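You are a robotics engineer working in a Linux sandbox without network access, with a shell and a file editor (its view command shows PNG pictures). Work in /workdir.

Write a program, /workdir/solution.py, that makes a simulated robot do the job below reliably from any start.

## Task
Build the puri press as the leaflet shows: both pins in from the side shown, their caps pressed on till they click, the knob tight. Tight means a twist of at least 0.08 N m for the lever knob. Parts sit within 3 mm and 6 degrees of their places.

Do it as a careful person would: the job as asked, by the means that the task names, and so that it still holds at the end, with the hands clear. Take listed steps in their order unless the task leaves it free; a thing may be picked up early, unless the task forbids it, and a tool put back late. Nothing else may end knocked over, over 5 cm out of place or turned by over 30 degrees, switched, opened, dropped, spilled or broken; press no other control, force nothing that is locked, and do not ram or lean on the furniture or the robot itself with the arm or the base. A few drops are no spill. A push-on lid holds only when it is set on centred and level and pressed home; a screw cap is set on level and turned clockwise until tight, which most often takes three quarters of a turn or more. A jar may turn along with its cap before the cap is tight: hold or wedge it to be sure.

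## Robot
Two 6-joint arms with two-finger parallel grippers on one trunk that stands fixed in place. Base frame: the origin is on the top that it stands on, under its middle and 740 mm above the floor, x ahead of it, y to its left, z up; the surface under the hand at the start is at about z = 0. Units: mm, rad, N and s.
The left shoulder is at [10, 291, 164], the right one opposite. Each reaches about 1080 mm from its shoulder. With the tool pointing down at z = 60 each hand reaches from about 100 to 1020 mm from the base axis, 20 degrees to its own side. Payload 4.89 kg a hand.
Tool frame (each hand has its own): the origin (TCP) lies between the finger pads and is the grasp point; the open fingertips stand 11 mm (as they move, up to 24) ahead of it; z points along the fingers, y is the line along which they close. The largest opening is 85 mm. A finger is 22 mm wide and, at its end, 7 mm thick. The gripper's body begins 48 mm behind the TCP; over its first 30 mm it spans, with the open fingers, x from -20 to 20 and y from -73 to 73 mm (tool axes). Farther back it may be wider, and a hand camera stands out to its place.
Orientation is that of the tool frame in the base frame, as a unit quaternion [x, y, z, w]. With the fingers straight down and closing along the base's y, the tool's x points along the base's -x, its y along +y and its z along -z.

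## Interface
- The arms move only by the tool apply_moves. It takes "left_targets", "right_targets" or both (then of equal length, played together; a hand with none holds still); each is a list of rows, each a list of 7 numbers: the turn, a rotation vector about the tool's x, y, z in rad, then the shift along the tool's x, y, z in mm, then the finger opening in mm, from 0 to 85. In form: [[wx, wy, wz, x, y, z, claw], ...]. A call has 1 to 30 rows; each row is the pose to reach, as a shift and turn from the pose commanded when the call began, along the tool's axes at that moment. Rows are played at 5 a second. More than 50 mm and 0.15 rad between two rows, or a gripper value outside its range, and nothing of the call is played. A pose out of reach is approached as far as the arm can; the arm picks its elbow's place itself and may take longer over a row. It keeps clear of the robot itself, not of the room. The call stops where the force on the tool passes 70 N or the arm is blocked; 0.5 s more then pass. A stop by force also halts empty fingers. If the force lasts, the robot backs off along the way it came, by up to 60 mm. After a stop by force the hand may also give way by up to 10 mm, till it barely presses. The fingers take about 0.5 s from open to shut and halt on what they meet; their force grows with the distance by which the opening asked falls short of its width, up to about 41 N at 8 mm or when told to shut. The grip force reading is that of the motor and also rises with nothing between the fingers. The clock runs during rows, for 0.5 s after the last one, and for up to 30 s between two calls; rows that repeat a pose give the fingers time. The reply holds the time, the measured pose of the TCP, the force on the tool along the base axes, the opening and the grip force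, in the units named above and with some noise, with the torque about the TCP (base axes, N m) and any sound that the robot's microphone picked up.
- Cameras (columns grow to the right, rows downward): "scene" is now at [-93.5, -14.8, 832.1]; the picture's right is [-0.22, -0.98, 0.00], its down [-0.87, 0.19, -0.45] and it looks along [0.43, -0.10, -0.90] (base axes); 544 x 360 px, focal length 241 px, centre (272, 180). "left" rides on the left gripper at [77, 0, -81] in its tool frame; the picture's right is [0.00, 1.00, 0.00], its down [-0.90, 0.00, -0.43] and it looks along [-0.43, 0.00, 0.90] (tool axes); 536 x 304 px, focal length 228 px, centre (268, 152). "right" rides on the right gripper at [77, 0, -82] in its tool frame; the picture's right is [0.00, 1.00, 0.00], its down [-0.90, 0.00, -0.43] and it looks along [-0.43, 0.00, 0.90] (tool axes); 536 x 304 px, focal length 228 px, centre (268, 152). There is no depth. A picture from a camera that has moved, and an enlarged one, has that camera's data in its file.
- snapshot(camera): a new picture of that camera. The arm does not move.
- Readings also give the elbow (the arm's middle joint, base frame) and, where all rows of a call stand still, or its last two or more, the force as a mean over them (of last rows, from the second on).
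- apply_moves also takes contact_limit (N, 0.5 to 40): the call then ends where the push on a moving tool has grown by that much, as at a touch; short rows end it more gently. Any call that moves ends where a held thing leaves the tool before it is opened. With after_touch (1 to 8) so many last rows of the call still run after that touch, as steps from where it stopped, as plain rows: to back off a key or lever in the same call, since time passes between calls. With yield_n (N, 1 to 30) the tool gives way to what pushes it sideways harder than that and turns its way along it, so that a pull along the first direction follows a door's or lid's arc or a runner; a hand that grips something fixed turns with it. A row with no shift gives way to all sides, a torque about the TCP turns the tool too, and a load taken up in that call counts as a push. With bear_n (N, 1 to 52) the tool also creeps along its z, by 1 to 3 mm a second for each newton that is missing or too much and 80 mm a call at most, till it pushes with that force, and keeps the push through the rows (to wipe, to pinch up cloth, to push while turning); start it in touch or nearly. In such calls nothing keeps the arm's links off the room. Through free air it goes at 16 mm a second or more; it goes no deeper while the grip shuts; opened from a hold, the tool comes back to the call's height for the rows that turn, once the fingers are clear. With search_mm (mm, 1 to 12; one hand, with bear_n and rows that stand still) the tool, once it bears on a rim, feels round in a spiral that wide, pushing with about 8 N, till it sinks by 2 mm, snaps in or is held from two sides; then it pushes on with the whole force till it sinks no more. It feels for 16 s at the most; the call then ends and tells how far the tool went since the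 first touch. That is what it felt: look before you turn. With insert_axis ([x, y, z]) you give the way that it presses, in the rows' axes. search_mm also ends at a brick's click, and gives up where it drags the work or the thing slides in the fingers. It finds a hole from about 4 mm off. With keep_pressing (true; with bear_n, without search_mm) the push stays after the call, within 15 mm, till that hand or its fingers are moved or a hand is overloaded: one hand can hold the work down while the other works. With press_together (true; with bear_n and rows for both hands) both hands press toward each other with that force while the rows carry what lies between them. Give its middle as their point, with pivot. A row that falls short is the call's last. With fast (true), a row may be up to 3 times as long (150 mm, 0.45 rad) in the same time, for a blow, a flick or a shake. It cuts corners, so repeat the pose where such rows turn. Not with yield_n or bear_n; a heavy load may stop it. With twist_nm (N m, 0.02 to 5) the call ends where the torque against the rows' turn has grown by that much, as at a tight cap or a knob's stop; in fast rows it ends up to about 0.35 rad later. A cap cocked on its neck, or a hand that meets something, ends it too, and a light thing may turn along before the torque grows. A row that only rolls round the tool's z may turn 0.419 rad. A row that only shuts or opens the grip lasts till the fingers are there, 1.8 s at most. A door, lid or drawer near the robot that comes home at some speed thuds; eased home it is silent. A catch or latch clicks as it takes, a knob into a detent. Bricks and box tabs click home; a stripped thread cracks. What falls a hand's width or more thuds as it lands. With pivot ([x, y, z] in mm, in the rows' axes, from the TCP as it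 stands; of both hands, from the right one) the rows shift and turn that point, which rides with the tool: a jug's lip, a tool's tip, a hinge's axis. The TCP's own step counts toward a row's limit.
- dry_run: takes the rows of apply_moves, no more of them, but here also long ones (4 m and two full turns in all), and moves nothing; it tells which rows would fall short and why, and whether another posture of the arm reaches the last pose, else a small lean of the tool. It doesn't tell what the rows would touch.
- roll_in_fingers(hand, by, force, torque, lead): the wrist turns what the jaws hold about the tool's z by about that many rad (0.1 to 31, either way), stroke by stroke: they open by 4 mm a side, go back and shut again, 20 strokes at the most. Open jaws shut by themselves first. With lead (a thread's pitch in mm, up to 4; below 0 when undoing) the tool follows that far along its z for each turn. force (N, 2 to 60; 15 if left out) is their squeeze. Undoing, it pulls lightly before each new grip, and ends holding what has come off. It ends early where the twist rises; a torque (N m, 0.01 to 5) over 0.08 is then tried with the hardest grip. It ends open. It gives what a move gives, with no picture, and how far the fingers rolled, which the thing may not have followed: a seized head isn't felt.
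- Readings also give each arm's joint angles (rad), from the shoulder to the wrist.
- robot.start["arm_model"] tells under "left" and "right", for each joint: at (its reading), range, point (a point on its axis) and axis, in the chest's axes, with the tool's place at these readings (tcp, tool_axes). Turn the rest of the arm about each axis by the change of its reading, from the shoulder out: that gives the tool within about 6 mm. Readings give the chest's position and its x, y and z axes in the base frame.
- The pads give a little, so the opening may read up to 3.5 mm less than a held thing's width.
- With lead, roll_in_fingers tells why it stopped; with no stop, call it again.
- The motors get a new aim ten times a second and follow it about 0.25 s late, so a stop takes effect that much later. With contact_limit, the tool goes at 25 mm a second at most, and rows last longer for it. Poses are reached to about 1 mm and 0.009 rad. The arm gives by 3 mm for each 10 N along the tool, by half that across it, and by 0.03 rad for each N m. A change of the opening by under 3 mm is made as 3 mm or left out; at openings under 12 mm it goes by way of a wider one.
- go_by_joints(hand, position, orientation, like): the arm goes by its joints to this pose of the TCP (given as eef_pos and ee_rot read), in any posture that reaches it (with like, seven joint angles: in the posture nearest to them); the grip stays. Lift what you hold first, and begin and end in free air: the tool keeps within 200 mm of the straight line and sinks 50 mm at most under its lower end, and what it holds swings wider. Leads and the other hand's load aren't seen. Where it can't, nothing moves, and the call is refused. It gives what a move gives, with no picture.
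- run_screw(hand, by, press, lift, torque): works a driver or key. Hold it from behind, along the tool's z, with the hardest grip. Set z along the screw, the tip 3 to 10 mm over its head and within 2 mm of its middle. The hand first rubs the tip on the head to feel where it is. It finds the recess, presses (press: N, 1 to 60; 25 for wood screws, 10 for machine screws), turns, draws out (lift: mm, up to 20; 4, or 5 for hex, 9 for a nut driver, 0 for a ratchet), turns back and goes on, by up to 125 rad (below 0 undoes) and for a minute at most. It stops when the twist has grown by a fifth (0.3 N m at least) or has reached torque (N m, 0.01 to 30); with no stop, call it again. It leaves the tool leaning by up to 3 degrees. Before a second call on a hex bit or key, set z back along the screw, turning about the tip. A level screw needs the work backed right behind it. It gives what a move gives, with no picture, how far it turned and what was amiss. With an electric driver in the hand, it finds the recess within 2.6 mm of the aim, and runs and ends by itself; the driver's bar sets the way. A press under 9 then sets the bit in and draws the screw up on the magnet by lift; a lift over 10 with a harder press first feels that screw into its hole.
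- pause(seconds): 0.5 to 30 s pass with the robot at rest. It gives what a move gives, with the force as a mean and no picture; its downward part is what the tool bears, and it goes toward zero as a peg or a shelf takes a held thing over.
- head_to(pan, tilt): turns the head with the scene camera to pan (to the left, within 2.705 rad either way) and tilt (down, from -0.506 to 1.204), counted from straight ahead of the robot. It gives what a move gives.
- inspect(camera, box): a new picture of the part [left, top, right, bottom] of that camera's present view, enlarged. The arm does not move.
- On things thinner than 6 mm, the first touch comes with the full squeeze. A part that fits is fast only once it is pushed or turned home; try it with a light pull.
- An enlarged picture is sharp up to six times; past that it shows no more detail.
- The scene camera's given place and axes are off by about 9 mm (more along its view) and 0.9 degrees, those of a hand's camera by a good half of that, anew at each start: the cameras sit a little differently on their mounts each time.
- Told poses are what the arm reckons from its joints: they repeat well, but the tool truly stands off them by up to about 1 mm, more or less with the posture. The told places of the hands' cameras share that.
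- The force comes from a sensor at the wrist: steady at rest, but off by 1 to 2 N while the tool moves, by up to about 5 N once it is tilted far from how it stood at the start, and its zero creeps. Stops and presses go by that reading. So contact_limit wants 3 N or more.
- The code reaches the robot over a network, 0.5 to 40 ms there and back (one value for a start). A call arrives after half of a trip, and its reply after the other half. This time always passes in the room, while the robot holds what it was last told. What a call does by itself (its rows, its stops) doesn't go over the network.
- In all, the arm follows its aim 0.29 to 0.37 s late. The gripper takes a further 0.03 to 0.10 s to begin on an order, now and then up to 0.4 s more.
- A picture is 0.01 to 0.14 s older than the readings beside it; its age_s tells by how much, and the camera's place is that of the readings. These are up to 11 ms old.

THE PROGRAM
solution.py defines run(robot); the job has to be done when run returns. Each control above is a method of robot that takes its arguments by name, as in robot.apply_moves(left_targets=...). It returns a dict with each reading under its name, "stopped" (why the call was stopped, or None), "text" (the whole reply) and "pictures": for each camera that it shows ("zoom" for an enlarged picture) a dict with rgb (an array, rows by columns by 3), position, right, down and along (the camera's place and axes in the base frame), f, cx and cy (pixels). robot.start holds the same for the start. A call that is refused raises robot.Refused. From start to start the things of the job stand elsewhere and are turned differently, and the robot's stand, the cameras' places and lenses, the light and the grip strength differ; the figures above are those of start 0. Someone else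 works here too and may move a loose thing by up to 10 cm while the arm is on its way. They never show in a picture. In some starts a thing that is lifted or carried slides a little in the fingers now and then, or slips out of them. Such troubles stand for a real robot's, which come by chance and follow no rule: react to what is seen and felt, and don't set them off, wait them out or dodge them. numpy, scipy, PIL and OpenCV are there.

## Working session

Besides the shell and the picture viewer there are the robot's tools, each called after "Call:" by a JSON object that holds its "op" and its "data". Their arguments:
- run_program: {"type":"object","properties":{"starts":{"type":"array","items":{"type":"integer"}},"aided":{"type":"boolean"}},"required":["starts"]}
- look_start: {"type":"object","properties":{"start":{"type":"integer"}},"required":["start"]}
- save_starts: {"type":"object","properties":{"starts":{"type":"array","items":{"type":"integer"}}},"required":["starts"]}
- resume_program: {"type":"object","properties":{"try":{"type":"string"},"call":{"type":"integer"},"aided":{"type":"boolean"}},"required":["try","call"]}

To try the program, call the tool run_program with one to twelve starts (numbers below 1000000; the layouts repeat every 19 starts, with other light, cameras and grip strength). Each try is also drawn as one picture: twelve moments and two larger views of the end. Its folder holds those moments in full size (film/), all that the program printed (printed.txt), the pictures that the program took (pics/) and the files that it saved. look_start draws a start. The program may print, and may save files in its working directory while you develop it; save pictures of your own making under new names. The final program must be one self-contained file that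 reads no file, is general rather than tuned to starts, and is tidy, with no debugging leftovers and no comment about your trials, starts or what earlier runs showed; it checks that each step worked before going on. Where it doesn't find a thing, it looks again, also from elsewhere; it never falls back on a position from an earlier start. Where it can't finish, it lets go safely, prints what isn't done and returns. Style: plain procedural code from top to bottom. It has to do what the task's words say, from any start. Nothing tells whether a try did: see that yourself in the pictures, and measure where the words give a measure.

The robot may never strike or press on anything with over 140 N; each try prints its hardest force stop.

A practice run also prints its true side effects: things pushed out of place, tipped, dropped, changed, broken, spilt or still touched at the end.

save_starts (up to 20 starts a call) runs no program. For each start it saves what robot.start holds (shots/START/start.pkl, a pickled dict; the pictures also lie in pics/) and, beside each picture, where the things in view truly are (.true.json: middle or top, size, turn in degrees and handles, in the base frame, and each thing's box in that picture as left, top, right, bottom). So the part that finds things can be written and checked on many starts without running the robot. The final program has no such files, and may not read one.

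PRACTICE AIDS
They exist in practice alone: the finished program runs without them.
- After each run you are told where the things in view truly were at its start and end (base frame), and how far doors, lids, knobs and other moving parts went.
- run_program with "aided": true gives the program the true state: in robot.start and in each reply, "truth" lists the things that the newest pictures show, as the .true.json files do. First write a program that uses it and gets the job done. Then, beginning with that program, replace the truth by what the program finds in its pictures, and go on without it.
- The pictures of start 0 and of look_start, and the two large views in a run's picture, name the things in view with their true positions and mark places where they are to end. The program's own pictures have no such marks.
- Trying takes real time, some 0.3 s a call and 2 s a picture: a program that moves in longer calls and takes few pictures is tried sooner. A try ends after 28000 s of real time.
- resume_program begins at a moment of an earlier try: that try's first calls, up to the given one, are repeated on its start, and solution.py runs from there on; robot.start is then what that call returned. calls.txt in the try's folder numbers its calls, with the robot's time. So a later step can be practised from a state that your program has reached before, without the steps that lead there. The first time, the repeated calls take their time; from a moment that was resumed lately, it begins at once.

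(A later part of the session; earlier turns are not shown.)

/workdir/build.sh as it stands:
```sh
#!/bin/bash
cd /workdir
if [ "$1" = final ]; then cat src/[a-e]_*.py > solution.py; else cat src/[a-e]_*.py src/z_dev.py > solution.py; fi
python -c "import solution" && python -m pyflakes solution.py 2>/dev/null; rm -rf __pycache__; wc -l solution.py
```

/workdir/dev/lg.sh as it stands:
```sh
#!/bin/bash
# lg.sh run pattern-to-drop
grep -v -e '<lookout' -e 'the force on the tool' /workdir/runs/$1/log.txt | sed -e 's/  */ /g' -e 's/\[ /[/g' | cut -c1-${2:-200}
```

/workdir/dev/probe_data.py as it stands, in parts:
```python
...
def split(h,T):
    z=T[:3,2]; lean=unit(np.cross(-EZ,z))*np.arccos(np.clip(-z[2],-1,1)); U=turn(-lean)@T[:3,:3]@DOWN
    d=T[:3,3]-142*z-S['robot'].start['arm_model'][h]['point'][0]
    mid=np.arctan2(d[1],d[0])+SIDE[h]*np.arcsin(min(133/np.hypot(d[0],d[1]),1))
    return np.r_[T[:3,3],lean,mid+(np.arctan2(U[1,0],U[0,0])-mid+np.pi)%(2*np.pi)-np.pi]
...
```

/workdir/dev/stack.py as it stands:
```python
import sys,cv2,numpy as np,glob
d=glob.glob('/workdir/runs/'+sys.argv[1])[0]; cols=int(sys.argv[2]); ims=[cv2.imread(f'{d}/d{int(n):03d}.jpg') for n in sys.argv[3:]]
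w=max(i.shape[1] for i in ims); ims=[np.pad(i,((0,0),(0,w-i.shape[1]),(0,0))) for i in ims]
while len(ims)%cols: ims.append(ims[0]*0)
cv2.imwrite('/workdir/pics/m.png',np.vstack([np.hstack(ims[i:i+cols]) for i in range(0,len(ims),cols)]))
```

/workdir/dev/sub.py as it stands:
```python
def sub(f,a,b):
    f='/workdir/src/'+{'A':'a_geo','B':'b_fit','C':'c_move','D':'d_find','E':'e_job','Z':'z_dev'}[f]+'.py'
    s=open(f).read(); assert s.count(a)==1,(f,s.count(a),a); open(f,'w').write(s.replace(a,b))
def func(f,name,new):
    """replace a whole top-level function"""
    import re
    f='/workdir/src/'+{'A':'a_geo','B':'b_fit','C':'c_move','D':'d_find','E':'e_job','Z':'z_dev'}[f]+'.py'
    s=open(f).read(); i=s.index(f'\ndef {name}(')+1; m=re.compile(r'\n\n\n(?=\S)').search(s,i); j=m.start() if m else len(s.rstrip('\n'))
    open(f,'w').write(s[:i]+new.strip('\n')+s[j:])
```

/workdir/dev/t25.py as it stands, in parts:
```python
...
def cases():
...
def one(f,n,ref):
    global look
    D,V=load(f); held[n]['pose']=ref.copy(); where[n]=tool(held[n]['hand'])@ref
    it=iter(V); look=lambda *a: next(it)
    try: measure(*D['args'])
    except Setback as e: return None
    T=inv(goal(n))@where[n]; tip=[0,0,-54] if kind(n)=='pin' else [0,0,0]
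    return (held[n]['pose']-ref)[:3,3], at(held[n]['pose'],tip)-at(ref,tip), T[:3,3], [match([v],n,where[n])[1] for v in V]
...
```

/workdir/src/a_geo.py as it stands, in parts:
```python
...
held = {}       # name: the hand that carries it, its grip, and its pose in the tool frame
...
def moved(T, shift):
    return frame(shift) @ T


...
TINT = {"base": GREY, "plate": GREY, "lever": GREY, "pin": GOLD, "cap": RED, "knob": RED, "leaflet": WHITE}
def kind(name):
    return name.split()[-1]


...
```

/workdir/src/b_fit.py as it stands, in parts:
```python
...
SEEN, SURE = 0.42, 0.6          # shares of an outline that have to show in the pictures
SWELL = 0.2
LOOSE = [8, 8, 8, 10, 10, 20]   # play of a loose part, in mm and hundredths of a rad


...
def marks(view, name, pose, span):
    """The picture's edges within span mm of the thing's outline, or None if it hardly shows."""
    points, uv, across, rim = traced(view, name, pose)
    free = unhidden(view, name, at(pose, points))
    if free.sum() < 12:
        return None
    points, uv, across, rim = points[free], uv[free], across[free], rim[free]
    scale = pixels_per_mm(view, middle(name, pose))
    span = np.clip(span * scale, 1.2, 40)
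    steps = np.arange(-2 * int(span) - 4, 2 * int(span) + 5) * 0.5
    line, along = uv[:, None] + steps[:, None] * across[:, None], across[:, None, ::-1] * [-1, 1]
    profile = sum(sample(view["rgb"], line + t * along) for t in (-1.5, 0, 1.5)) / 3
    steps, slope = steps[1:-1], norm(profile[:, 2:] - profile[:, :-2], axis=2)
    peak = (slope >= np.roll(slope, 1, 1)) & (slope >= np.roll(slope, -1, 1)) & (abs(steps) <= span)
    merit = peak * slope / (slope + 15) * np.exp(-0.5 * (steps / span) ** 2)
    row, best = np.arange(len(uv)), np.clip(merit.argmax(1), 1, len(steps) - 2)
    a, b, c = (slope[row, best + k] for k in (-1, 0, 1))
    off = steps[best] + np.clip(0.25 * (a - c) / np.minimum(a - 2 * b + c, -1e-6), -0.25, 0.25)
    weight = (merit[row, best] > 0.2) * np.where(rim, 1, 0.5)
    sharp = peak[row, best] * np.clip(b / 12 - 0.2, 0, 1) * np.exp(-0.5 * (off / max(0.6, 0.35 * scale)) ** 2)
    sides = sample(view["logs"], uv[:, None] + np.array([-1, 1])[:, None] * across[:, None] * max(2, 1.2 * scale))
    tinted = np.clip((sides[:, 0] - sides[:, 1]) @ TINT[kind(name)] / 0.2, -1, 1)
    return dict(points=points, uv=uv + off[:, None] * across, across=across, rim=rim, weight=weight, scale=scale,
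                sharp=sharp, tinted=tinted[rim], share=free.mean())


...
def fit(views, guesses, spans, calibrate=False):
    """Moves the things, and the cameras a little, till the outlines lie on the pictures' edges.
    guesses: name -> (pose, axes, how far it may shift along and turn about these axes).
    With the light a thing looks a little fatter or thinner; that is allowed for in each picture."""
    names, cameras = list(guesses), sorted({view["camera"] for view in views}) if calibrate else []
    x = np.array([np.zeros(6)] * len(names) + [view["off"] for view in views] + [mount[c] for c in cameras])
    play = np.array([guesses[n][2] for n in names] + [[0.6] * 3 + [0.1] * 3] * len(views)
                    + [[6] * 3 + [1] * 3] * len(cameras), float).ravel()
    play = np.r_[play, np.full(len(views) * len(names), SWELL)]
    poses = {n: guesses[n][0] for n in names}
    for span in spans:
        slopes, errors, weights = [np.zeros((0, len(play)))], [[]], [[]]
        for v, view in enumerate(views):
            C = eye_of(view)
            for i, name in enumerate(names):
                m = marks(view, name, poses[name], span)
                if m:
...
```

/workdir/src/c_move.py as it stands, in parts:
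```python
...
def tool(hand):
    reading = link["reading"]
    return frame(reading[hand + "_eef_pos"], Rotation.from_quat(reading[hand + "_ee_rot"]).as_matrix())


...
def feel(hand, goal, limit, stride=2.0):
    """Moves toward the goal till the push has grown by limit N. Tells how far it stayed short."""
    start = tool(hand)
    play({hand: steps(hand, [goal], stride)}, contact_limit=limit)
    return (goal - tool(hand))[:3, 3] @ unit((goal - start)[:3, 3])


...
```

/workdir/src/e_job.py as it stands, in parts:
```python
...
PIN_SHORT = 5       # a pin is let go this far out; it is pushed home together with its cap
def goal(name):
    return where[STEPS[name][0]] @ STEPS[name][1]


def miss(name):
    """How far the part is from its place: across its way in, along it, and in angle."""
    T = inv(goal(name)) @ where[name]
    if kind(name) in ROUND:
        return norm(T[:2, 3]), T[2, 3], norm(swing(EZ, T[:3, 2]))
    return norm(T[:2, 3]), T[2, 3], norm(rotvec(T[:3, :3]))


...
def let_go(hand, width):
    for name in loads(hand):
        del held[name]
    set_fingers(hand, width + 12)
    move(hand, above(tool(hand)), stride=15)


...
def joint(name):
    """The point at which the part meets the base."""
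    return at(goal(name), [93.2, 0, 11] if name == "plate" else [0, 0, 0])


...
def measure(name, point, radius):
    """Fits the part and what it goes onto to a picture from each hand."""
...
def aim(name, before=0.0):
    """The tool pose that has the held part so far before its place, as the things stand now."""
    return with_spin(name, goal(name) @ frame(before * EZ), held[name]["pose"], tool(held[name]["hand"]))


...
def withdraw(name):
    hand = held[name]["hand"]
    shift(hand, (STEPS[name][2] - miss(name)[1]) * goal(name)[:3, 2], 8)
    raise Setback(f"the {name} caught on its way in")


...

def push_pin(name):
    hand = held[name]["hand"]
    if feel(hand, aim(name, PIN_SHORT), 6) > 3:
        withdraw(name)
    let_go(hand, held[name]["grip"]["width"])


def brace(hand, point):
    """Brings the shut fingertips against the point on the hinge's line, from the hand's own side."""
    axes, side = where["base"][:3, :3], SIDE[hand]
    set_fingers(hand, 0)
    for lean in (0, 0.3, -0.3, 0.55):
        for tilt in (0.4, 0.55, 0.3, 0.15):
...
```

View /workdir/pics/m.png

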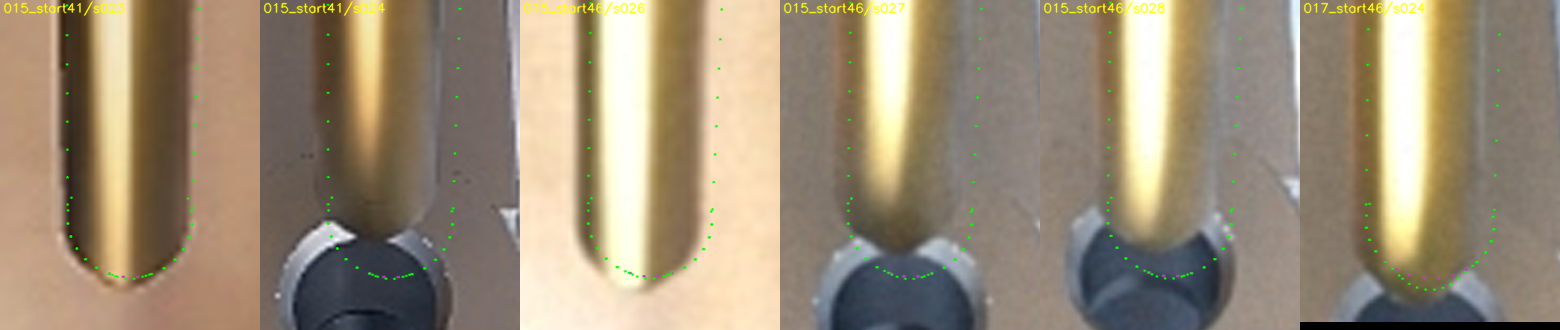

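```bash
cd /workdir; cat > /tmp/e.py <<'E'
exec(open('dev/sub.py').read())
sub('B','''    merit = peak * slope / (slope + 15) * np.exp(-0.5 * (steps / span) ** 2)
''','''    merit = peak * slope / (slope + 15) * np.exp(-0.5 * (steps / span) ** 2)
    if kind(name) == "pin":     # highlights on brass make edges too, but its colour doesn't end there
        colour = cv2.blur(np.log(np.maximum(profile, 0) + 12) @ TINT["pin"], (5, 1))
        merit[rim] *= np.clip(0.5 + (colour[:, :-2] - colour[:, 2:]) * GAIN, 0.1, 1.2)[rim]
''')
sub('B','''SWELL = 0.2
''','''SWELL = 0.2
GAIN = 30
''')
E
python /tmp/e.py; cat > /tmp/t.py <<'E'
import sys; sys.argv=['x']
src=open('dev/t25.py').read().split("if __name__")[0]; exec(src)
C=[c for c in cases() if kind(c[1])=='pin' and c[0][5:-4] not in ('015_start41/s024','015_start41/s025','015_start46/s027','015_start46/s028')]
for SWELL,GAIN in ((0.01,30),(0.1,30),(0.2,30),(0.1,15),(0.1,60)):
    v=np.array([np.r_[r[0],r[1]] for r in (one(*c) for c in C)])
    print(SWELL,GAIN,'rms',np.sqrt((v**2).mean(0)),'max',np.abs(v).max(0),'mean',v.mean(0),flush=True)
E
python /tmp/t.py
```

```text
0.01 30 rms [0.88 0.5  0.6  0.82 0.22 0.45] max [2.24 1.11 2.12 1.85 0.67 1.03] mean [-0.68 -0.13  0.2  -0.64 -0.02  0.04]
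0.1 30 rms [0.71 0.49 0.51 0.68 0.24 0.48] max [1.75 1.07 1.86 1.54 0.63 1.17] mean [-0.46 -0.15  0.17 -0.43 -0.06  0.11]
0.2 30 rms [0.66 0.48 0.53 0.63 0.26 0.48] max [1.7  1.06 2.04 1.53 0.69 1.21] mean [-0.38 -0.15  0.21 -0.35 -0.08  0.15]
0.1 15 rms [0.71 0.49 0.5  0.69 0.24 0.41] max [1.71 1.06 1.86 1.53 0.61 1.01] mean [-0.47 -0.16  0.15 -0.46 -0.06  0.15]
0.1 60 rms [0.71 0.48 0.59 0.67 0.24 0.46] max [1.7  1.06 1.85 1.56 0.62 1.21] mean [-0.46 -0.15  0.28 -0.43 -0.06  0.18]
```

```bash
cd /workdir; cat > /tmp/t.py <<'E'
import sys; sys.argv=['x']
src=open('dev/t25.py').read().split("if __name__")[0]; exec(src)
for k in ('plate','lever','cap','knob'):
  C=[c for c in cases() if kind(c[1])==k and 'start24' not in c[0]][-16:]
  for SWELL in (0.01,0.15):
    v=np.array([np.r_[r[0],r[3]] for r in (one(*c) for c in C) if r])
    print(k,len(v),len(C),SWELL,'rms',np.sqrt((v**2).mean(0)),'max',np.abs(v).max(0),'mean',v.mean(0),flush=True)
E
python /tmp/t.py
```

```text
plate 16 16 0.01 rms [0.9  0.71 3.53 0.7  0.73] max [ 1.97  1.24 10.33  0.82  0.8 ] mean [-0.47 -0.35  0.49  0.69  0.72]
plate 16 16 0.15 rms [0.89 0.7  3.5  0.68 0.72] max [ 1.99  1.22 10.2   0.8   0.8 ] mean [-0.44 -0.33  0.44  0.67  0.72]
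lever 13 13 0.01 rms [0.57 0.51 1.5  0.78 0.6 ] max [1.08 0.88 3.45 0.81 0.7 ] mean [-0.12 -0.01 -1.11  0.78  0.59]
lever 13 13 0.15 rms [0.55 0.5  1.71 0.77 0.59] max [1.19 1.05 3.71 0.81 0.7 ] mean [-0.03  0.14 -1.35  0.77  0.59]
cap 16 16 0.01 rms [0.7  0.74 0.44 0.59 0.75] max [1.44 1.11 0.81 0.7  0.86] mean [-0.59  0.41 -0.3   0.59  0.75]
cap 16 16 0.15 rms [0.52 0.72 0.52 0.59 0.74] max [0.8  1.11 1.03 0.71 0.86] mean [-0.42  0.39 -0.28  0.58  0.74]
knob 6 6 0.01 rms [0.47 0.49 0.82 0.77 0.77] max [0.86 0.97 1.46 0.88 0.84] mean [ 0.37  0.33 -0.71  0.77  0.77]
knob 6 6 0.15 rms [0.34 0.54 0.96 0.76 0.77] max [0.58 0.99 1.54 0.88 0.79] mean [ 0.23  0.31 -0.89  0.75  0.77]
```

```bash
cd /workdir; cat > /tmp/e.py <<'E'
exec(open('dev/sub.py').read())
sub('B','''SWELL = 0.2
GAIN = 30
''','')
sub('B','''(colour[:, :-2] - colour[:, 2:]) * GAIN''','''15 * (colour[:, :-2] - colour[:, 2:])''')
sub('B','''len(names), SWELL)]''','''len(names), 0.15)]''')
func('E','push_pin','''
def push_pin(name):
    """Pushes the pin in by stages, and looks after each whether the base has given way."""
    hand = held[name]["hand"]
    for before in (40, PIN_SHORT):
        if miss(name)[1] > before:
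            short = feel(hand, moved(tool(hand), (before - miss(name)[1]) * goal(name)[:3, 2]), 5)
            measure(name, joint(name), 60)
            if max(short, miss(name)[1] - before) > 3:
                withdraw(name)
    let_go(hand, held[name]["grip"]["width"])
''')
E
python /tmp/e.py; grep -n "started(name)" src/*.py
```

```text
src/c_move.py:36:            if not started(name):
src/e_job.py:39:def started(name):
src/e_job.py:144:            if grip["roll"] or started(name) or build_stance(builder, name, grip) is not None:
src/e_job.py:161:    planned, in_place = where[name], started(name)
src/e_job.py:452:        if not started(name):
```

```bash
cd /workdir; cat > /tmp/e.py <<'E'
exec(open('dev/sub.py').read())
func('E','push_pin','''
def push_pin(name):
    """Pushes the pin in by stages, and looks after each whether the base has given way."""
    hand = held[name]["hand"]
    for before, T in [(d, aim(name, d)) for d in (40, PIN_SHORT) if miss(name)[1] > d]:
        short = feel(hand, T, 5)
        measure(name, joint(name), 60)
        if max(short, miss(name)[1] - before) > 3:
            withdraw(name)
    let_go(hand, held[name]["grip"]["width"])
''')
E
python /tmp/e.py; ./build.sh
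```

```text
1549 solution.py
```

Call:
{"op": "run_program", "data": {"starts": [59,46,24,49], "aided": true}}

```text
start 59: the program ran to its end; ended at 1340 s after 1713 calls; force stops 0; side effects: none; picture: runs/019_start59/film.png
truly, at the start (base frame, mm): press plate middle [269.0, 245.0, 25.0], turned -90.0 degrees; press lever middle [200.0, -143.0, 25.0], turned -87.0 degrees; hinge pin middle [137.0, 189.0, 26.0], turned -85.0 degrees; lever knob middle [347.0, -211.0, 28.0], turned -108.0 degrees; pin cap middle [149.0, -183.0, 28.0], turned 0.0 degrees; puri press leaflet middle [510.0, 134.0, 133.0], turned -90.0 degrees; red chutney pot middle [428.0, 521.0, 26.0], turned -90.0 degrees; egg pakoda middle [344.0, 521.0, 25.0], turned -60.0 degrees; green chutney pot middle [428.0, 599.0, 26.0], turned -90.0 degrees
truly, at the end (base frame, mm): press plate middle [244.0, 47.0, 45.0], turned -91.0 degrees; press lever middle [240.0, 46.0, 71.0], turned -91.0 degrees; hinge pin middle [137.0, 52.0, 66.0], turned -2.0 degrees; hinge pin middle [323.0, 49.0, 42.0], turned 180.0 degrees; lever knob middle [341.0, 44.0, 90.0], turned -60.0 degrees; pin cap middle [323.0, 16.0, 42.0], turned 0.0 degrees; pin cap middle [136.0, 19.0, 66.0], turned -2.0 degrees; red chutney pot middle [428.0, 521.0, 26.0], turned -90.0 degrees; green chutney pot middle [428.0, 599.0, 26.0], turned -90.0 degrees; platter middle [350.0, 560.0, 6.0], turned -90.0 degrees
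Setback: the fingers met something on their way to the lever.
Setback: the fingers didn't close on the near pin.
Setback: the fingers didn't close on the near pin.
Setback: the fingers didn't close on the near pin.
Setback: the fingers didn't close on the near pin.
Setback: the fingers didn't close on the near pin.
Setback: the fingers didn't close on the near pin.
Setback: the fingers didn't close on the near pin.
Setback: the fingers didn't close on the near pin.
Setback: the knob doesn't sit right.
The press is built.

start 46: the program ran to its end; ended at 931 s after 1152 calls; force stops 0; side effects: none; picture: runs/019_start46/film.png
truly, at the start (base frame, mm): press plate middle [374.0, 200.0, 25.0], turned 17.0 degrees; press lever middle [362.0, -161.0, 33.0], turned -105.0 degrees; hinge pin middle [237.0, 243.0, 26.0], turned -85.0 degrees; hinge pin middle [237.0, 139.0, 26.0], turned -85.0 degrees; lever knob middle [537.0, -268.0, 16.0], turned 108.0 degrees; pin cap middle [249.0, -233.0, 28.0], turned 0.0 degrees; pin cap middle [309.0, -233.0, 28.0], turned 0.0 degrees; puri press leaflet middle [608.0, -5.0, 133.0], turned -91.0 degrees; red chutney pot middle [528.0, 471.0, 26.0], turned -90.0 degrees; press base middle [332.0, 0.0, 45.0], turned -90.0 degrees; small bamboo board middle [340.0, 0.0, 13.0], turned -90.0 degrees; egg pakoda middle [444.0, 471.0, 25.0], turned -60.0 degrees; egg pakoda middle [368.0, 471.0, 25.0], turned 160.0 degrees; platter middle [450.0, 510.0, 6.0], turned -90.0 degrees
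truly, at the end (base frame, mm): press plate middle [346.0, -1.0, 45.0], turned -90.0 degrees; press lever middle [342.0, -2.0, 71.0], turned -90.0 degrees; hinge pin middle [239.0, 0.0, 65.0], turned -2.0 degrees; lever knob middle [537.0, -268.0, 16.0], turned 108.0 degrees; pin cap middle [238.0, -33.0, 66.0], turned -1.0 degrees; green chutney pot middle [528.0, 549.0, 26.0], turned -90.0 degrees; egg pakoda middle [444.0, 549.0, 25.0], turned -130.0 degrees; red chutney pot middle [528.0, 471.0, 26.0], turned -90.0 degrees; egg pakoda middle [444.0, 471.0, 25.0], turned -60.0 degrees; platter middle [450.0, 510.0, 6.0], turned -90.0 degrees; egg pakoda middle [368.0, 471.0, 25.0], turned 160.0 degrees
Setback: the far cap doesn't sit right.
Setback: the right hand has no clear way.
Setback: the right hand didn't get where it was sent.
Setback: the right hand didn't get where it was sent.
Setback: the right hand has no clear way.
Setback: the right hand didn't get where it was sent.
Setback: the right hand has no clear way.
Setback: the right hand didn't get where it was sent.
Setback: the right hand didn't get where it was sent.
Setback: the right hand didn't get where it was sent.
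Not done: knob.

start 24: the program ran to its end; ended at 572 s after 423 calls; force stops 0; side effects: none; picture: runs/019_start24/film.png
truly, at the start (base frame, mm): press plate middle [365.0, 180.0, 25.0], turned 75.0 degrees; press lever middle [300.0, -193.0, 32.0], turned 103.0 degrees; hinge pin middle [237.0, 193.0, 26.0], turned -85.0 degrees; hinge pin middle [237.0, 89.0, 26.0], turned -85.0 degrees; lever knob middle [450.0, -224.0, 28.0], turned -61.0 degrees; puri press leaflet middle [600.0, -44.0, 133.0], turned -93.0 degrees; red chutney pot middle [528.0, 421.0, 26.0], turned -90.0 degrees; egg pakoda middle [444.0, 421.0, 25.0], turned -60.0 degrees; press base middle [332.0, -50.0, 45.0], turned -90.0 degrees; egg pakoda middle [368.0, 421.0, 25.0], turned 160.0 degrees
truly, at the end (base frame, mm): press plate middle [346.0, -51.0, 45.0], turned -89.0 degrees; press lever middle [300.0, -193.0, 32.0], turned 103.0 degrees; hinge pin middle [425.0, -46.0, 42.0], turned -178.0 degrees; hinge pin middle [236.0, 89.0, 26.0], turned -1.0 degrees; lever knob middle [450.0, -224.0, 28.0], turned -61.0 degrees; pin cap middle [425.0, -94.0, 20.0], turned 92.0 degrees; green chutney pot middle [528.0, 499.0, 26.0], turned -90.0 degrees; egg pakoda middle [444.0, 499.0, 25.0], turned -130.0 degrees; egg pakoda middle [368.0, 499.0, 25.0], turned 90.0 degrees; red chutney pot middle [528.0, 421.0, 26.0], turned -90.0 degrees; platter middle [450.0, 460.0, 6.0], turned -90.0 degrees; egg pakoda middle [444.0, 421.0, 25.0], turned -60.0 degrees; egg pakoda middle [368.0, 421.0, 25.0], turned 160.0 degrees
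Setback: the plate slipped out of the fingers.
Setback: the plate isn't where it was.
Setback: the far cap slipped out of the fingers.
Setback: the right hand didn't get where it was sent.
Setback: no hand can get at the far cap.
Setback: no hand can get at the far cap.
Setback: no hand can get at the far cap.
Setback: no hand can get at the far cap.
Setback: no hand can get at the far cap.
Setback: no hand can get at the far cap.
Setback: no hand can get at the far cap.
Not done: far cap, lever, near pin, near cap, knob.

start 49: the program ran to its end; ended at 807 s after 1508 calls; force stops 0; side effects: none; picture: runs/019_start49/film.png
truly, at the start (base frame, mm): press plate middle [269.0, 245.0, 25.0], turned -90.0 degrees; press lever middle [243.0, -105.0, 33.0], turned -90.0 degrees; hinge pin middle [137.0, 189.0, 26.0], turned -85.0 degrees; lever knob middle [329.0, -161.0, 28.0], turned -16.0 degrees; red chutney pot middle [428.0, 521.0, 26.0], turned -90.0 degrees; puri press leaflet middle [493.0, 119.0, 133.0], turned -91.0 degrees; egg pakoda middle [344.0, 521.0, 25.0], turned -60.0 degrees; green chutney pot middle [428.0, 599.0, 26.0], turned -90.0 degrees; platter middle [350.0, 560.0, 6.0], turned -90.0 degrees
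truly, at the end (base frame, mm): press plate middle [244.0, 49.0, 45.0], turned -90.0 degrees; press lever middle [241.0, 49.0, 71.0], turned -90.0 degrees; hinge pin middle [131.0, 292.0, 26.0], turned 1.0 degrees; lever knob middle [328.0, -160.0, 28.0], turned -15.0 degrees; red chutney pot middle [428.0, 521.0, 26.0], turned -90.0 degrees; green chutney pot middle [428.0, 599.0, 26.0], turned -90.0 degrees; platter middle [350.0, 560.0, 6.0], turned -90.0 degrees
Setback: the fingers didn't close on the near pin.
Setback: the fingers didn't close on the near pin.
Setback: the fingers didn't close on the near pin.
Setback: the fingers didn't close on the near pin.
Setback: the fingers didn't close on the near pin.
Setback: the fingers didn't close on the near pin.
Setback: the fingers didn't close on the near pin.
Setback: the fingers didn't close on the near pin.
Setback: the fingers didn't close on the near pin.
Not done: near pin, near cap, knob.
```

```bash
cd /workdir; dev/lg.sh 019_start59 200 | grep -v '^ [a-z]' | awk '/build NEAR PIN 0/,/build NEAR CAP 0/' | cut -c1-170; echo; dev/lg.sh 019_start59 240 | grep -v '^ [a-z]' | awk '/build KNOB 0/,/end$/'
```

```text
 394.4 780 build NEAR PIN 0
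 410.9 805 <take_note None ["left hand out of reach, approached as far as the arm can: row 16 (row 16: the arm would meet the robot's body; short by 4.0 mm and 0.0 rad)"]
 419.3 840 <identify near pin True [136.5 297.8 25.7] z[-0.02 1. -0.01] yaw-97.0 sh [0.56 0.57] d026
 419.3 860 <plan_pick left [137. 285. 45.] z[-0.01 0.38 -0.93] x[-0.01 0.93 0.38] rest [256. 235. 39.] z[-0. 0.38 -0.92] x[0. 0.92 0.38] dry 184
 430.5 874 <identify near pin True [136.5 298.1 25.7] z[-0.02 1. -0. ] yaw-107.6 sh [0.6 0.42 0.59] d027
 438.3 883 <feel left short -0.0 F[-0.5 -1.5 0.8]
 442.8 889 !! pick_up the fingers didn't close on the near pin
 442.8 889 !! build the fingers didn't close on the near pin
 442.8 889 build NEAR PIN 1
 442.8 889 overview (0.5,)
 463.3 918 <take_stock d028
 480.2 964 <identify near pin True [136.4 297.8 25.3] z[-0.01 1. -0.01] yaw-93.1 sh [0.56 0.6 ] d029
 480.2 1007 <plan_pick left [137. 285. 45.] z[-0. 0.38 -0.93] x[-0.01 0.93 0.38] rest [256. 235. 39.] z[-0. 0.38 -0.92] x[0. 0.92 0.38] dry 300
 493.3 1020 <identify near pin True [136.5 298.2 25.3] z[-0.02 1. -0. ] yaw-97.2 sh [0.58 0.44 0.66] d030
 501.0 1028 <feel left short 0.4 F[-0.2 -0.5 1.2]
 505.6 1033 !! pick_up the fingers didn't close on the near pin
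 505.6 1033 !! build the fingers didn't close on the near pin
 505.6 1033 build NEAR PIN 2
 505.6 1033 overview (1.0,)
 523.8 1089 <take_stock d031
 555.5 1147 <identify near pin True [136.4 297.5 25.6] z[-0.01 1. -0.01] yaw-89.4 sh [0.51 0.58] d032
 555.5 1187 <plan_pick left [137. 285. 45.] z[-0.01 0.38 -0.93] x[-0.01 0.93 0.38] rest [256. 235. 39.] z[-0. 0.38 -0.92] x[0. 0.92 0.38] dry 414
 568.8 1196 <identify near pin True [136.5 297.9 25.7] z[-0.02 1. -0. ] yaw-89.3 sh [0.57 0.36 0.61] d033
 576.4 1201 <feel left short -0.4 F[-0.4 -0.8 1. ]
 580.9 1207 !! pick_up the fingers didn't close on the near pin
 580.9 1207 !! build the fingers didn't close on the near pin
 580.9 1207 build NEAR PIN 3
 580.9 1207 overview (0.0,)
 599.2 1237 <take_stock d034
 628.3 1278 <identify near pin True [136.4 297.8 25.3] z[-0.02 1. -0. ] yaw-89.2 sh [0.6 0.65] d035
 628.3 1305 <plan_pick left [137. 285. 45.] z[-0.01 0.38 -0.92] x[-0.01 0.92 0.38] rest [256. 235. 39.] z[-0. 0.38 -0.92] x[0. 0.92 0.38] dry 538
 638.5 1312 <identify near pin True [136.5 298. 25.6] z[-0.02 1. -0. ] yaw-89.1 sh [0.57 0.49 0.65] d036
 644.8 1316 <feel left short 0.1 F[0.5 -1.5 0.8]
 649.3 1321 !! pick_up the fingers didn't close on the near pin
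 649.3 1321 !! build the fingers didn't close on the near pin
 649.3 1321 build NEAR PIN 4
 649.3 1321 overview (0.5,)
 667.8 1337 <take_stock d037
 676.3 1363 <identify near pin True [136.4 297.4 25.7] z[-0.01 1. -0.01] yaw-89.5 sh [0.58 0.64] d038
 676.3 1396 <plan_pick left [137. 285. 45.] z[-0.01 0.37 -0.93] x[-0.01 0.93 0.37] rest [256. 235. 39.] z[-0. 0.38 -0.92] x[0. 0.92 0.38] dry 651
 686.4 1404 <identify near pin True [136.5 297.9 25.6] z[-0.02 1. -0.01] yaw-89.6 sh [0.55 0.47 0.52] d039
 692.8 1409 <feel left short -0.1 F[0.6 -0.9 1.4]
 697.2 1413 !! pick_up the fingers didn't close on the near pin
 697.2 1413 !! build the fingers didn't close on the near pin
 697.2 1413 build NEAR PIN 5
 697.2 1413 overview (1.0,)
 715.2 1451 <take_stock d040
 738.5 1492 <identify near pin True [136.3 297.6 25.6] z[-0.01 1. -0.01] yaw-106.0 sh [0.61 0.63] d041
 738.5 1522 <plan_pick left [136. 285. 45.] z[-0.01 0.38 -0.93] x[-0.01 0.93 0.38] rest [256. 235. 39.] z[-0. 0.38 -0.92] x[0. 0.92 0.38] dry 769
 749.1 1530 <identify near pin True [136.3 297.9 25.7] z[-0.02 1. -0. ] yaw-117.2 sh [0.59 0.51 0.66] d042
 755.5 1536 <feel left short 0.3 F[-0.7 -1. 0.2]
 759.9 1541 !! pick_up the fingers didn't close on the near pin
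 759.9 1541 !! build the fingers didn't close on the near pin
 759.9 1541 build NEAR PIN 6
 759.9 1541 overview (0.0,)
 778.1 1561 <take_stock d043
 794.8 1598 <identify near pin True [136.2 297.7 25.7] z[-0.01 1. -0.01] yaw-99.9 sh [0.59 0.67] d044
 794.8 1630 <plan_pick left [136. 285. 45.] z[-0. 0.37 -0.93] x[-0.01 0.93 0.37] rest [256. 235. 39.] z[-0. 0.38 -0.92] x[0. 0.92 0.38] dry 896
 806.0 1640 <identify near pin True [136.3 298.1 25.6] z[-0.02 1. -0. ] yaw-112.9 sh [0.56 0.52 0.65] d045
 813.3 1646 <feel left short 0.5 F[-0.1 -1.1 0.5]
 817.8 1652 !! pick_up the fingers didn't close on the near pin
 817.8 1652 !! build the fingers didn't close on the near pin
 817.8 1652 build NEAR PIN 7
 817.8 1652 overview (0.5,)
 836.3 1671 <take_stock d046
 845.3 1705 <identify near pin True [136. 297.2 26. ] z[-0.01 1. -0.01] yaw-89.3 sh [0.47 0.53] d047
 845.3 1746 <plan_pick left [136. 284. 45.] z[-0.01 0.38 -0.93] x[-0.01 0.93 0.38] rest [256. 235. 39.] z[-0. 0.38 -0.92] x[0. 0.92 0.38] dry 1020
 858.4 1757 <identify near pin True [136.1 297.7 26.1] z[-0.02 1. -0. ] yaw-89.3 sh [0.47 0.39 0.55] d048
 865.6 1766 <feel left short 0.4 F[-0.2 -0.8 0.9]
 870.2 1774 !! pick_up the fingers didn't close on the near pin
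 870.2 1774 !! build the fingers didn't close on the near pin
 870.2 1774 build NEAR PIN 8
 870.2 1774 overview (1.0,)
 888.2 1799 <take_stock d049
 904.1 1841 <identify near pin True [135.8 297.6 25.6] z[-0.01 1. -0.01] yaw-90.0 sh [0.57 0.61] d050
 904.1 1882 <plan_pick left [142. 285. 44.] z[-0.29 0.37 -0.88] x[0.11 0.93 0.36] rest [256. 235. 39.] z[-0. 0.38 -0.92] x[0. 0.92 0.38] dry 1148
 916.2 1892 <identify near pin True [136. 297.9 25.9] z[-0.01 1. -0.01] yaw-90.1 sh [0.54 0.36 0.44] d051
 922.8 1897 <feel left short -0.0 F[0.5 -0.6 1.3]
 926.1 1901 <pick_up opening 7.9 grip 35.6
 926.1 1901 put_down near pin
 931.5 1910 <feel left short 14.3 F[0.2 -0.9 0.3]
 931.5 1910 <lower left height -0.7 F[0.2 -0.9 0.3]
 947.5 1927 <identify near pin True [255.9 246.9 18.3] z[0. 1. 0.07] yaw90.1 sh [0.46 0.6 ] d052
 947.5 1928 <plan_pick left [256. 273. 39.] z[0. 0.07 -1. ] x[0. 1. 0.07] rest None dry 1156
 953.7 1935 <identify near pin True [256. 247.1 18.6] z[0. 1. 0.07] yaw90.1 sh [0.38 0.51 0.64] d053
 960.1 1939 <feel left short -0.6 F[0.2 -0.9 0.6]
 963.4 1944 <pick_up opening 15.6 grip 35.1
 963.4 1944 line_up near pin
 969.5 1955 <measure near pin rel [1.52 -49.77 5.74] rot [0.01 -0.01 1. ] base [232.45 50.4 12.09] -0.43 sh [0.5 0.72 0.68 0.73] off 0.38 inhand [-1.03 0.01 -0.44] 0.006 
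 975.5 1965 <measure near pin rel [-0.18 -0.55 59.29] rot [0.01 0. 1. ] base [232.32 50.22 11.8 ] -0.35 sh [0.52 0.69 0.73 0.72] off 0.12 inhand [-0.55 0.27 -0.14] 0.002 
 978.5 1968 <settle left [-0.39 -0.62 -0.81] 0.006
 981.1 1972 <feel left short 0.6 F[-0.2 0.6 -0.5]
 981.1 1975 <measure near pin rel [-0.42 -0.27 40.66] rot [0. 0.01 1. ] base [231.89 49.58 11.78] -0.46 sh [0.43 0.75 0.54 0.71] off 0.35 inhand [-0.75 0.21 -0.4 ] -0.004
 986.6 1983 <feel left short -0.0 F[-0.2 -0.3 -0.7]
 986.6 1985 <measure near pin rel [0.23 -0.24 4.56] rot [-0.01 -0.01 1. ] base [231.81 49.33 11.7 ] -0.57 sh [0.52 0.7 0.46 0.67] off 0.51 inhand [-1.21 0.16 -0.58] 0.002
 990.9 1990 check near pin
 990.9 1992 <measure near pin rel [0.11 0.96 4.79] rot [-0. 0. 1.] base [231.69 49.77 11.61] -0.41 sh [0.66 0.72 0.7 0.75] off 0.42 d058
 990.9 1992 build NEAR CAP 0

1067.0 2107 build KNOB 0
1084.8 2124 <identify knob True [347. -210.9 29.3] z[-0.01 0. 1. ] yaw3.2 sh [0.84 0.77] d064
1084.8 2125 <plan_pick right [347. -211. 42.] z[0.01 -0. -1. ] x[-0.98 -0.2 -0.01] rest None dry 1191
1088.9 2129 <identify knob True [347. -210.9 29.3] z[-0.01 -0. 1. ] yaw3.2 sh [0.8 0.79 0.85] d065
1093.5 2132 <feel right short 0.0 F[-0.5 -0.9 1.3]
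1096.8 2136 <pick_up opening 31.6 grip 35.9
1096.8 2136 line_up knob
1104.2 2150 <measure knob rel [0.45 -0.72 49.94] rot [0.01 -0.01 1. ] base [231.43 48.53 11.67] -0.15 sh [0.67 0.7 0.71 0.71] off 0.22 inhand [-0.63 0.65 -0.25] -0.004 d066
1107.3 2156 <measure knob rel [0.38 0.21 17. ] rot [0. 0.01 1. ] base [231.43 48.53 11.67] -0.15 sh [0.72 0.69 0.72 0.76] off 0.18 inhand [-0.56 0.8 -0.12] 0.003 d067
1109.7 2159 <settle right [-1.03 0.43 -0.31] 0.006
1112.2 2163 <feel right short 8.3 F[0.2 -0.7 1.4]
1112.2 2163 <lower right height 8.3 F[0.2 -0.7 1.4]
1114.7 2166 <settle right [0.05 -0.2 0.29] 0.010
1280.5 2359 <take_note the twist at the wrist rose to the torque asked for [] FL[-1.3 0.7 -0.2] FR[0.6 -0.3 0. ]
1282.1 2361 check knob
1282.1 2363 <measure knob rel [-0.9 -2.37 -2.01] rot [-0. -0.02 1. ] base [231.43 48.53 11.67] -0.15 sh [0.6 0.14 0.71 0.83] off 0.25 d068
1282.1 2363 !! check the knob doesn't sit right
1282.1 2363 !! build the knob doesn't sit right
1282.1 2363 build KNOB 1
1282.1 2363 overview (0.5,)
1306.1 2391 <take_stock d069
1306.1 2391 check knob
1314.2 2400 <measure knob rel [-0.21 -0.13 0.46] rot [0. -0.01 1. ] base [231.43 48.53 11.67] -0.15 sh [0.73 0.85 0.86 0.88] off 0.18 d070
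1314.2 2400 true_up 0
1329.6 2418 <measure plate rel [-0.02 -0.23 0.12] rot [0. -0. 0.01] base [230.55 49.22 10.99] -0.59 sh [0.44 0.6 0.66 0.66] off 0.27 mid -0.2 d071
1329.6 2422 <measure lever rel [-1.71 -0.34 -0.59] rot [0.01 -0.01 -0.01] base [230.47 49.25 10.51] -0.72 sh [0.46 0.63 0.62 0.78] off 0.29 mid -1.1 d072
1340.5 2431 end
```

```bash
cd /workdir; python dev/stack.py 019_start59 1 27 51 68;  dev/lg.sh 019_start46 240 | grep -v '^ [a-z]' | awk '/build KNOB 0/,/end$/' | cut -c1-260 | head -60; echo;  dev/lg.sh 019_start46 240 | grep -B6 -A6 "far cap doesn't" | head -20
```

```text
 501.8 960 build KNOB 0
 525.5 991 <identify knob True [537.5 -268.6 12.3] z[0.01 -0.01 -1. ] yaw-0.0 sh [0.71 0.56] d037
 534.0 1050 <plan_pick right [548. -268. 25.] z[-0.7 -0.04 -0.72] x[-0.72 -0.03 0.7 ] rest [378. 201. 39.] z[-0. -0.71 -0.71] x[0. 0.71 -0.71] dry 186
 550.7 1057 <feel right short -0.3 F[0.4 0.1 -0.7]
 554.6 1063 <feel right short -0.1 F[0.6 0. -1. ]
 558.7 1071 <feel right short -0.1 F[0.4 0.5 -0.9]
 558.7 1071 !! pick_up the right hand has no clear way
 558.7 1071 !! build the right hand has no clear way
 558.7 1071 build KNOB 1
 558.7 1071 overview (0.5,)
 574.1 1099 <take_stock d038
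 582.8 1123 <identify knob True [537.3 -268.8 12.5] z[0.01 -0.02 -1. ] yaw-0.1 sh [0.78 0.58] d039
 599.2 1183 <plan_pick right [547. -271. 25.] z[-0.68 0.13 -0.72] x[-0.7 0.15 0.69] rest [378. 201. 39.] z[-0. -0.71 -0.71] x[0. 0.71 -0.71] dry 258
 615.7 1186 <take_note stopped in row 10 (right hand): the arm was blocked (hand on [] FL[-0.5 0.2 0. ] FR[2.7 1.6 -0.3]
 615.7 1186 !! pick_up the right hand didn't get where it was sent
 615.7 1186 !! build the right hand didn't get where it was sent
 615.7 1186 build KNOB 2
 615.7 1186 overview (1.0,)
 631.0 1203 <take_stock d040
 639.3 1212 <identify knob True [537.3 -268.5 12.3] z[0.01 -0.01 -1. ] yaw-0.2 sh [0.74 0.59] d041
 645.9 1248 <plan_pick right [548. -271. 25.] z[-0.68 0.15 -0.72] x[-0.7 0.17 0.7 ] rest [378. 201. 39.] z[-0. -0.71 -0.71] x[0. 0.71 -0.71] dry 334
 658.1 1252 <take_note stopped in row 10 (right hand): the arm was blocked (hand on [] FL[-0.5 0.2 0.2] FR[2.7 1.8 -0.2]
 658.1 1252 !! pick_up the right hand didn't get where it was sent
 658.1 1252 !! build the right hand didn't get where it was sent
 658.1 1252 build KNOB 3
 658.1 1252 overview (0.0,)
 674.0 1266 <take_stock d042
 682.1 1275 <identify knob True [537.4 -268.5 11.8] z[0.01 -0. -1. ] yaw-0.2 sh [0.71 0.59] d043
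 688.1 1305 <plan_pick right [548. -268. 25.] z[-0.7 -0.05 -0.72] x[-0.71 -0.05 0.7 ] rest [378. 201. 39.] z[-0. -0.71 -0.71] x[0. 0.71 -0.71] dry 406
 699.7 1309 <feel right short 0.0 F[0.4 0.3 -0.9]
 702.9 1312 <feel right short 0.0 F[0.6 0.2 -0.9]
 706.2 1315 <feel right short 0.1 F[0.3 0.4 -0.8]
 706.2 1315 !! pick_up the right hand has no clear way
 706.2 1315 !! build the right hand has no clear way
 706.2 1315 build KNOB 4
 706.2 1315 overview (0.5,)
 721.2 1329 <take_stock d044
 729.2 1341 <identify knob True [537.3 -268.6 12.8] z[0.01 -0.01 -1. ] yaw-26.6 sh [0.67 0.58] d045
 739.9 1376 <plan_pick right [548. -269. 26.] z[-0.7 0.01 -0.72] x[-0.72 0.02 0.7 ] rest [378. 201. 39.] z[-0. -0.71 -0.71] x[0. 0.71 -0.71] dry 477
 751.5 1379 <take_note stopped in row 10 (right hand): the arm was blocked (hand on [] FL[-0.7 0.4 0.3] FR[3.4 1.4 0.3]
 751.5 1379 !! pick_up the right hand didn't get where it was sent
 751.5 1379 !! build the right hand didn't get where it was sent
 751.5 1379 build KNOB 5
 751.5 1379 overview (1.0,)
 766.3 1395 <take_stock d046
 774.4 1404 <identify knob True [537.4 -268.4 12. ] z[0.02 -0. -1. ] yaw-1.6 sh [0.79 0.63] d047
 780.6 1440 <plan_pick right [548. -268. 25.] z[-0.69 -0.04 -0.72] x[-0.72 -0.04 0.7 ] rest [378. 201. 39.] z[-0. -0.71 -0.71] x[0. 0.71 -0.71] dry 546
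 792.5 1446 <feel right short -0.1 F[0.9 -0.1 -0.7]
 795.8 1450 <feel right short 0.1 F[0.5 0.4 -0.8]
 799.1 1453 <feel right short 0.2 F[0.9 0.3 -1. ]
 799.1 1453 !! pick_up the right hand has no clear way
 799.1 1453 !! build the right hand has no clear way
 799.1 1453 build KNOB 6
 799.1 1453 overview (0.0,)
 814.2 1470 <take_stock d048
 822.4 1480 <identify knob True [537.4 -268.7 12.3] z[0.01 -0.01 -1. ] yaw-0.2 sh [0.75 0.59] d049
 828.6 1512 <plan_pick right [548. -268. 25.] z[-0.7 -0.02 -0.71] x[-0.71 0. 0.7 ] rest [378. 201. 39.] z[-0. -0.71 -0.71] x[0. 0.71 -0.71] dry 620
 840.3 1516 <take_note stopped in row 9 (right hand): the arm was blocked (hand on [] FL[-0.7 -0.4 0.3] FR[2.9 1.8 0.5]
 840.3 1516 !! pick_up the right hand didn't get where it was sent
 840.3 1516 !! build the right hand didn't get where it was sent

 256.5 544 <brace left [425. 59. 53.] z[-0.01 -0.53 -0.85] x[-0. 0.85 -0.53] dry 61
 260.1 553 <feel right short 1.7 F[0. -1.2 -0.4]
 265.4 568 <take_note None ['heard: snap'] FL[-0.9 18.6 1.7] FR[-0.4 -16.1 3.1]
 266.5 571 <squeeze True FL[-0.3 12.8 1.2] FR[-0.4 -11.3 1.5]
 278.3 588 check far cap
 278.3 592 <measure far cap rel [0.15 -1.52 3.52] rot [-0. 0.03 1. ] base [332.04 2.1 13.04] -1.30 sh [0.58 0.29 0.44 0.75] off 0.42 d017
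 278.3 592 !! check the far cap doesn't sit right
 278.3 592 !! build the far cap doesn't sit right
 278.3 592 build FAR CAP 1
 278.3 592 overview (0.5,)
 302.0 620 <take_stock d018
 leaflet [509.4 -3.4 4.2] z[0. 0. 1.] yaw-0.6 0.72
 base [332.1 2.1 33. ] z[0. -0. 1.] yaw-1.3 0.35
 lever [361.5 -161.2 26.6] z[0.01 0.02 1. ] yaw-14.5 0.71
```

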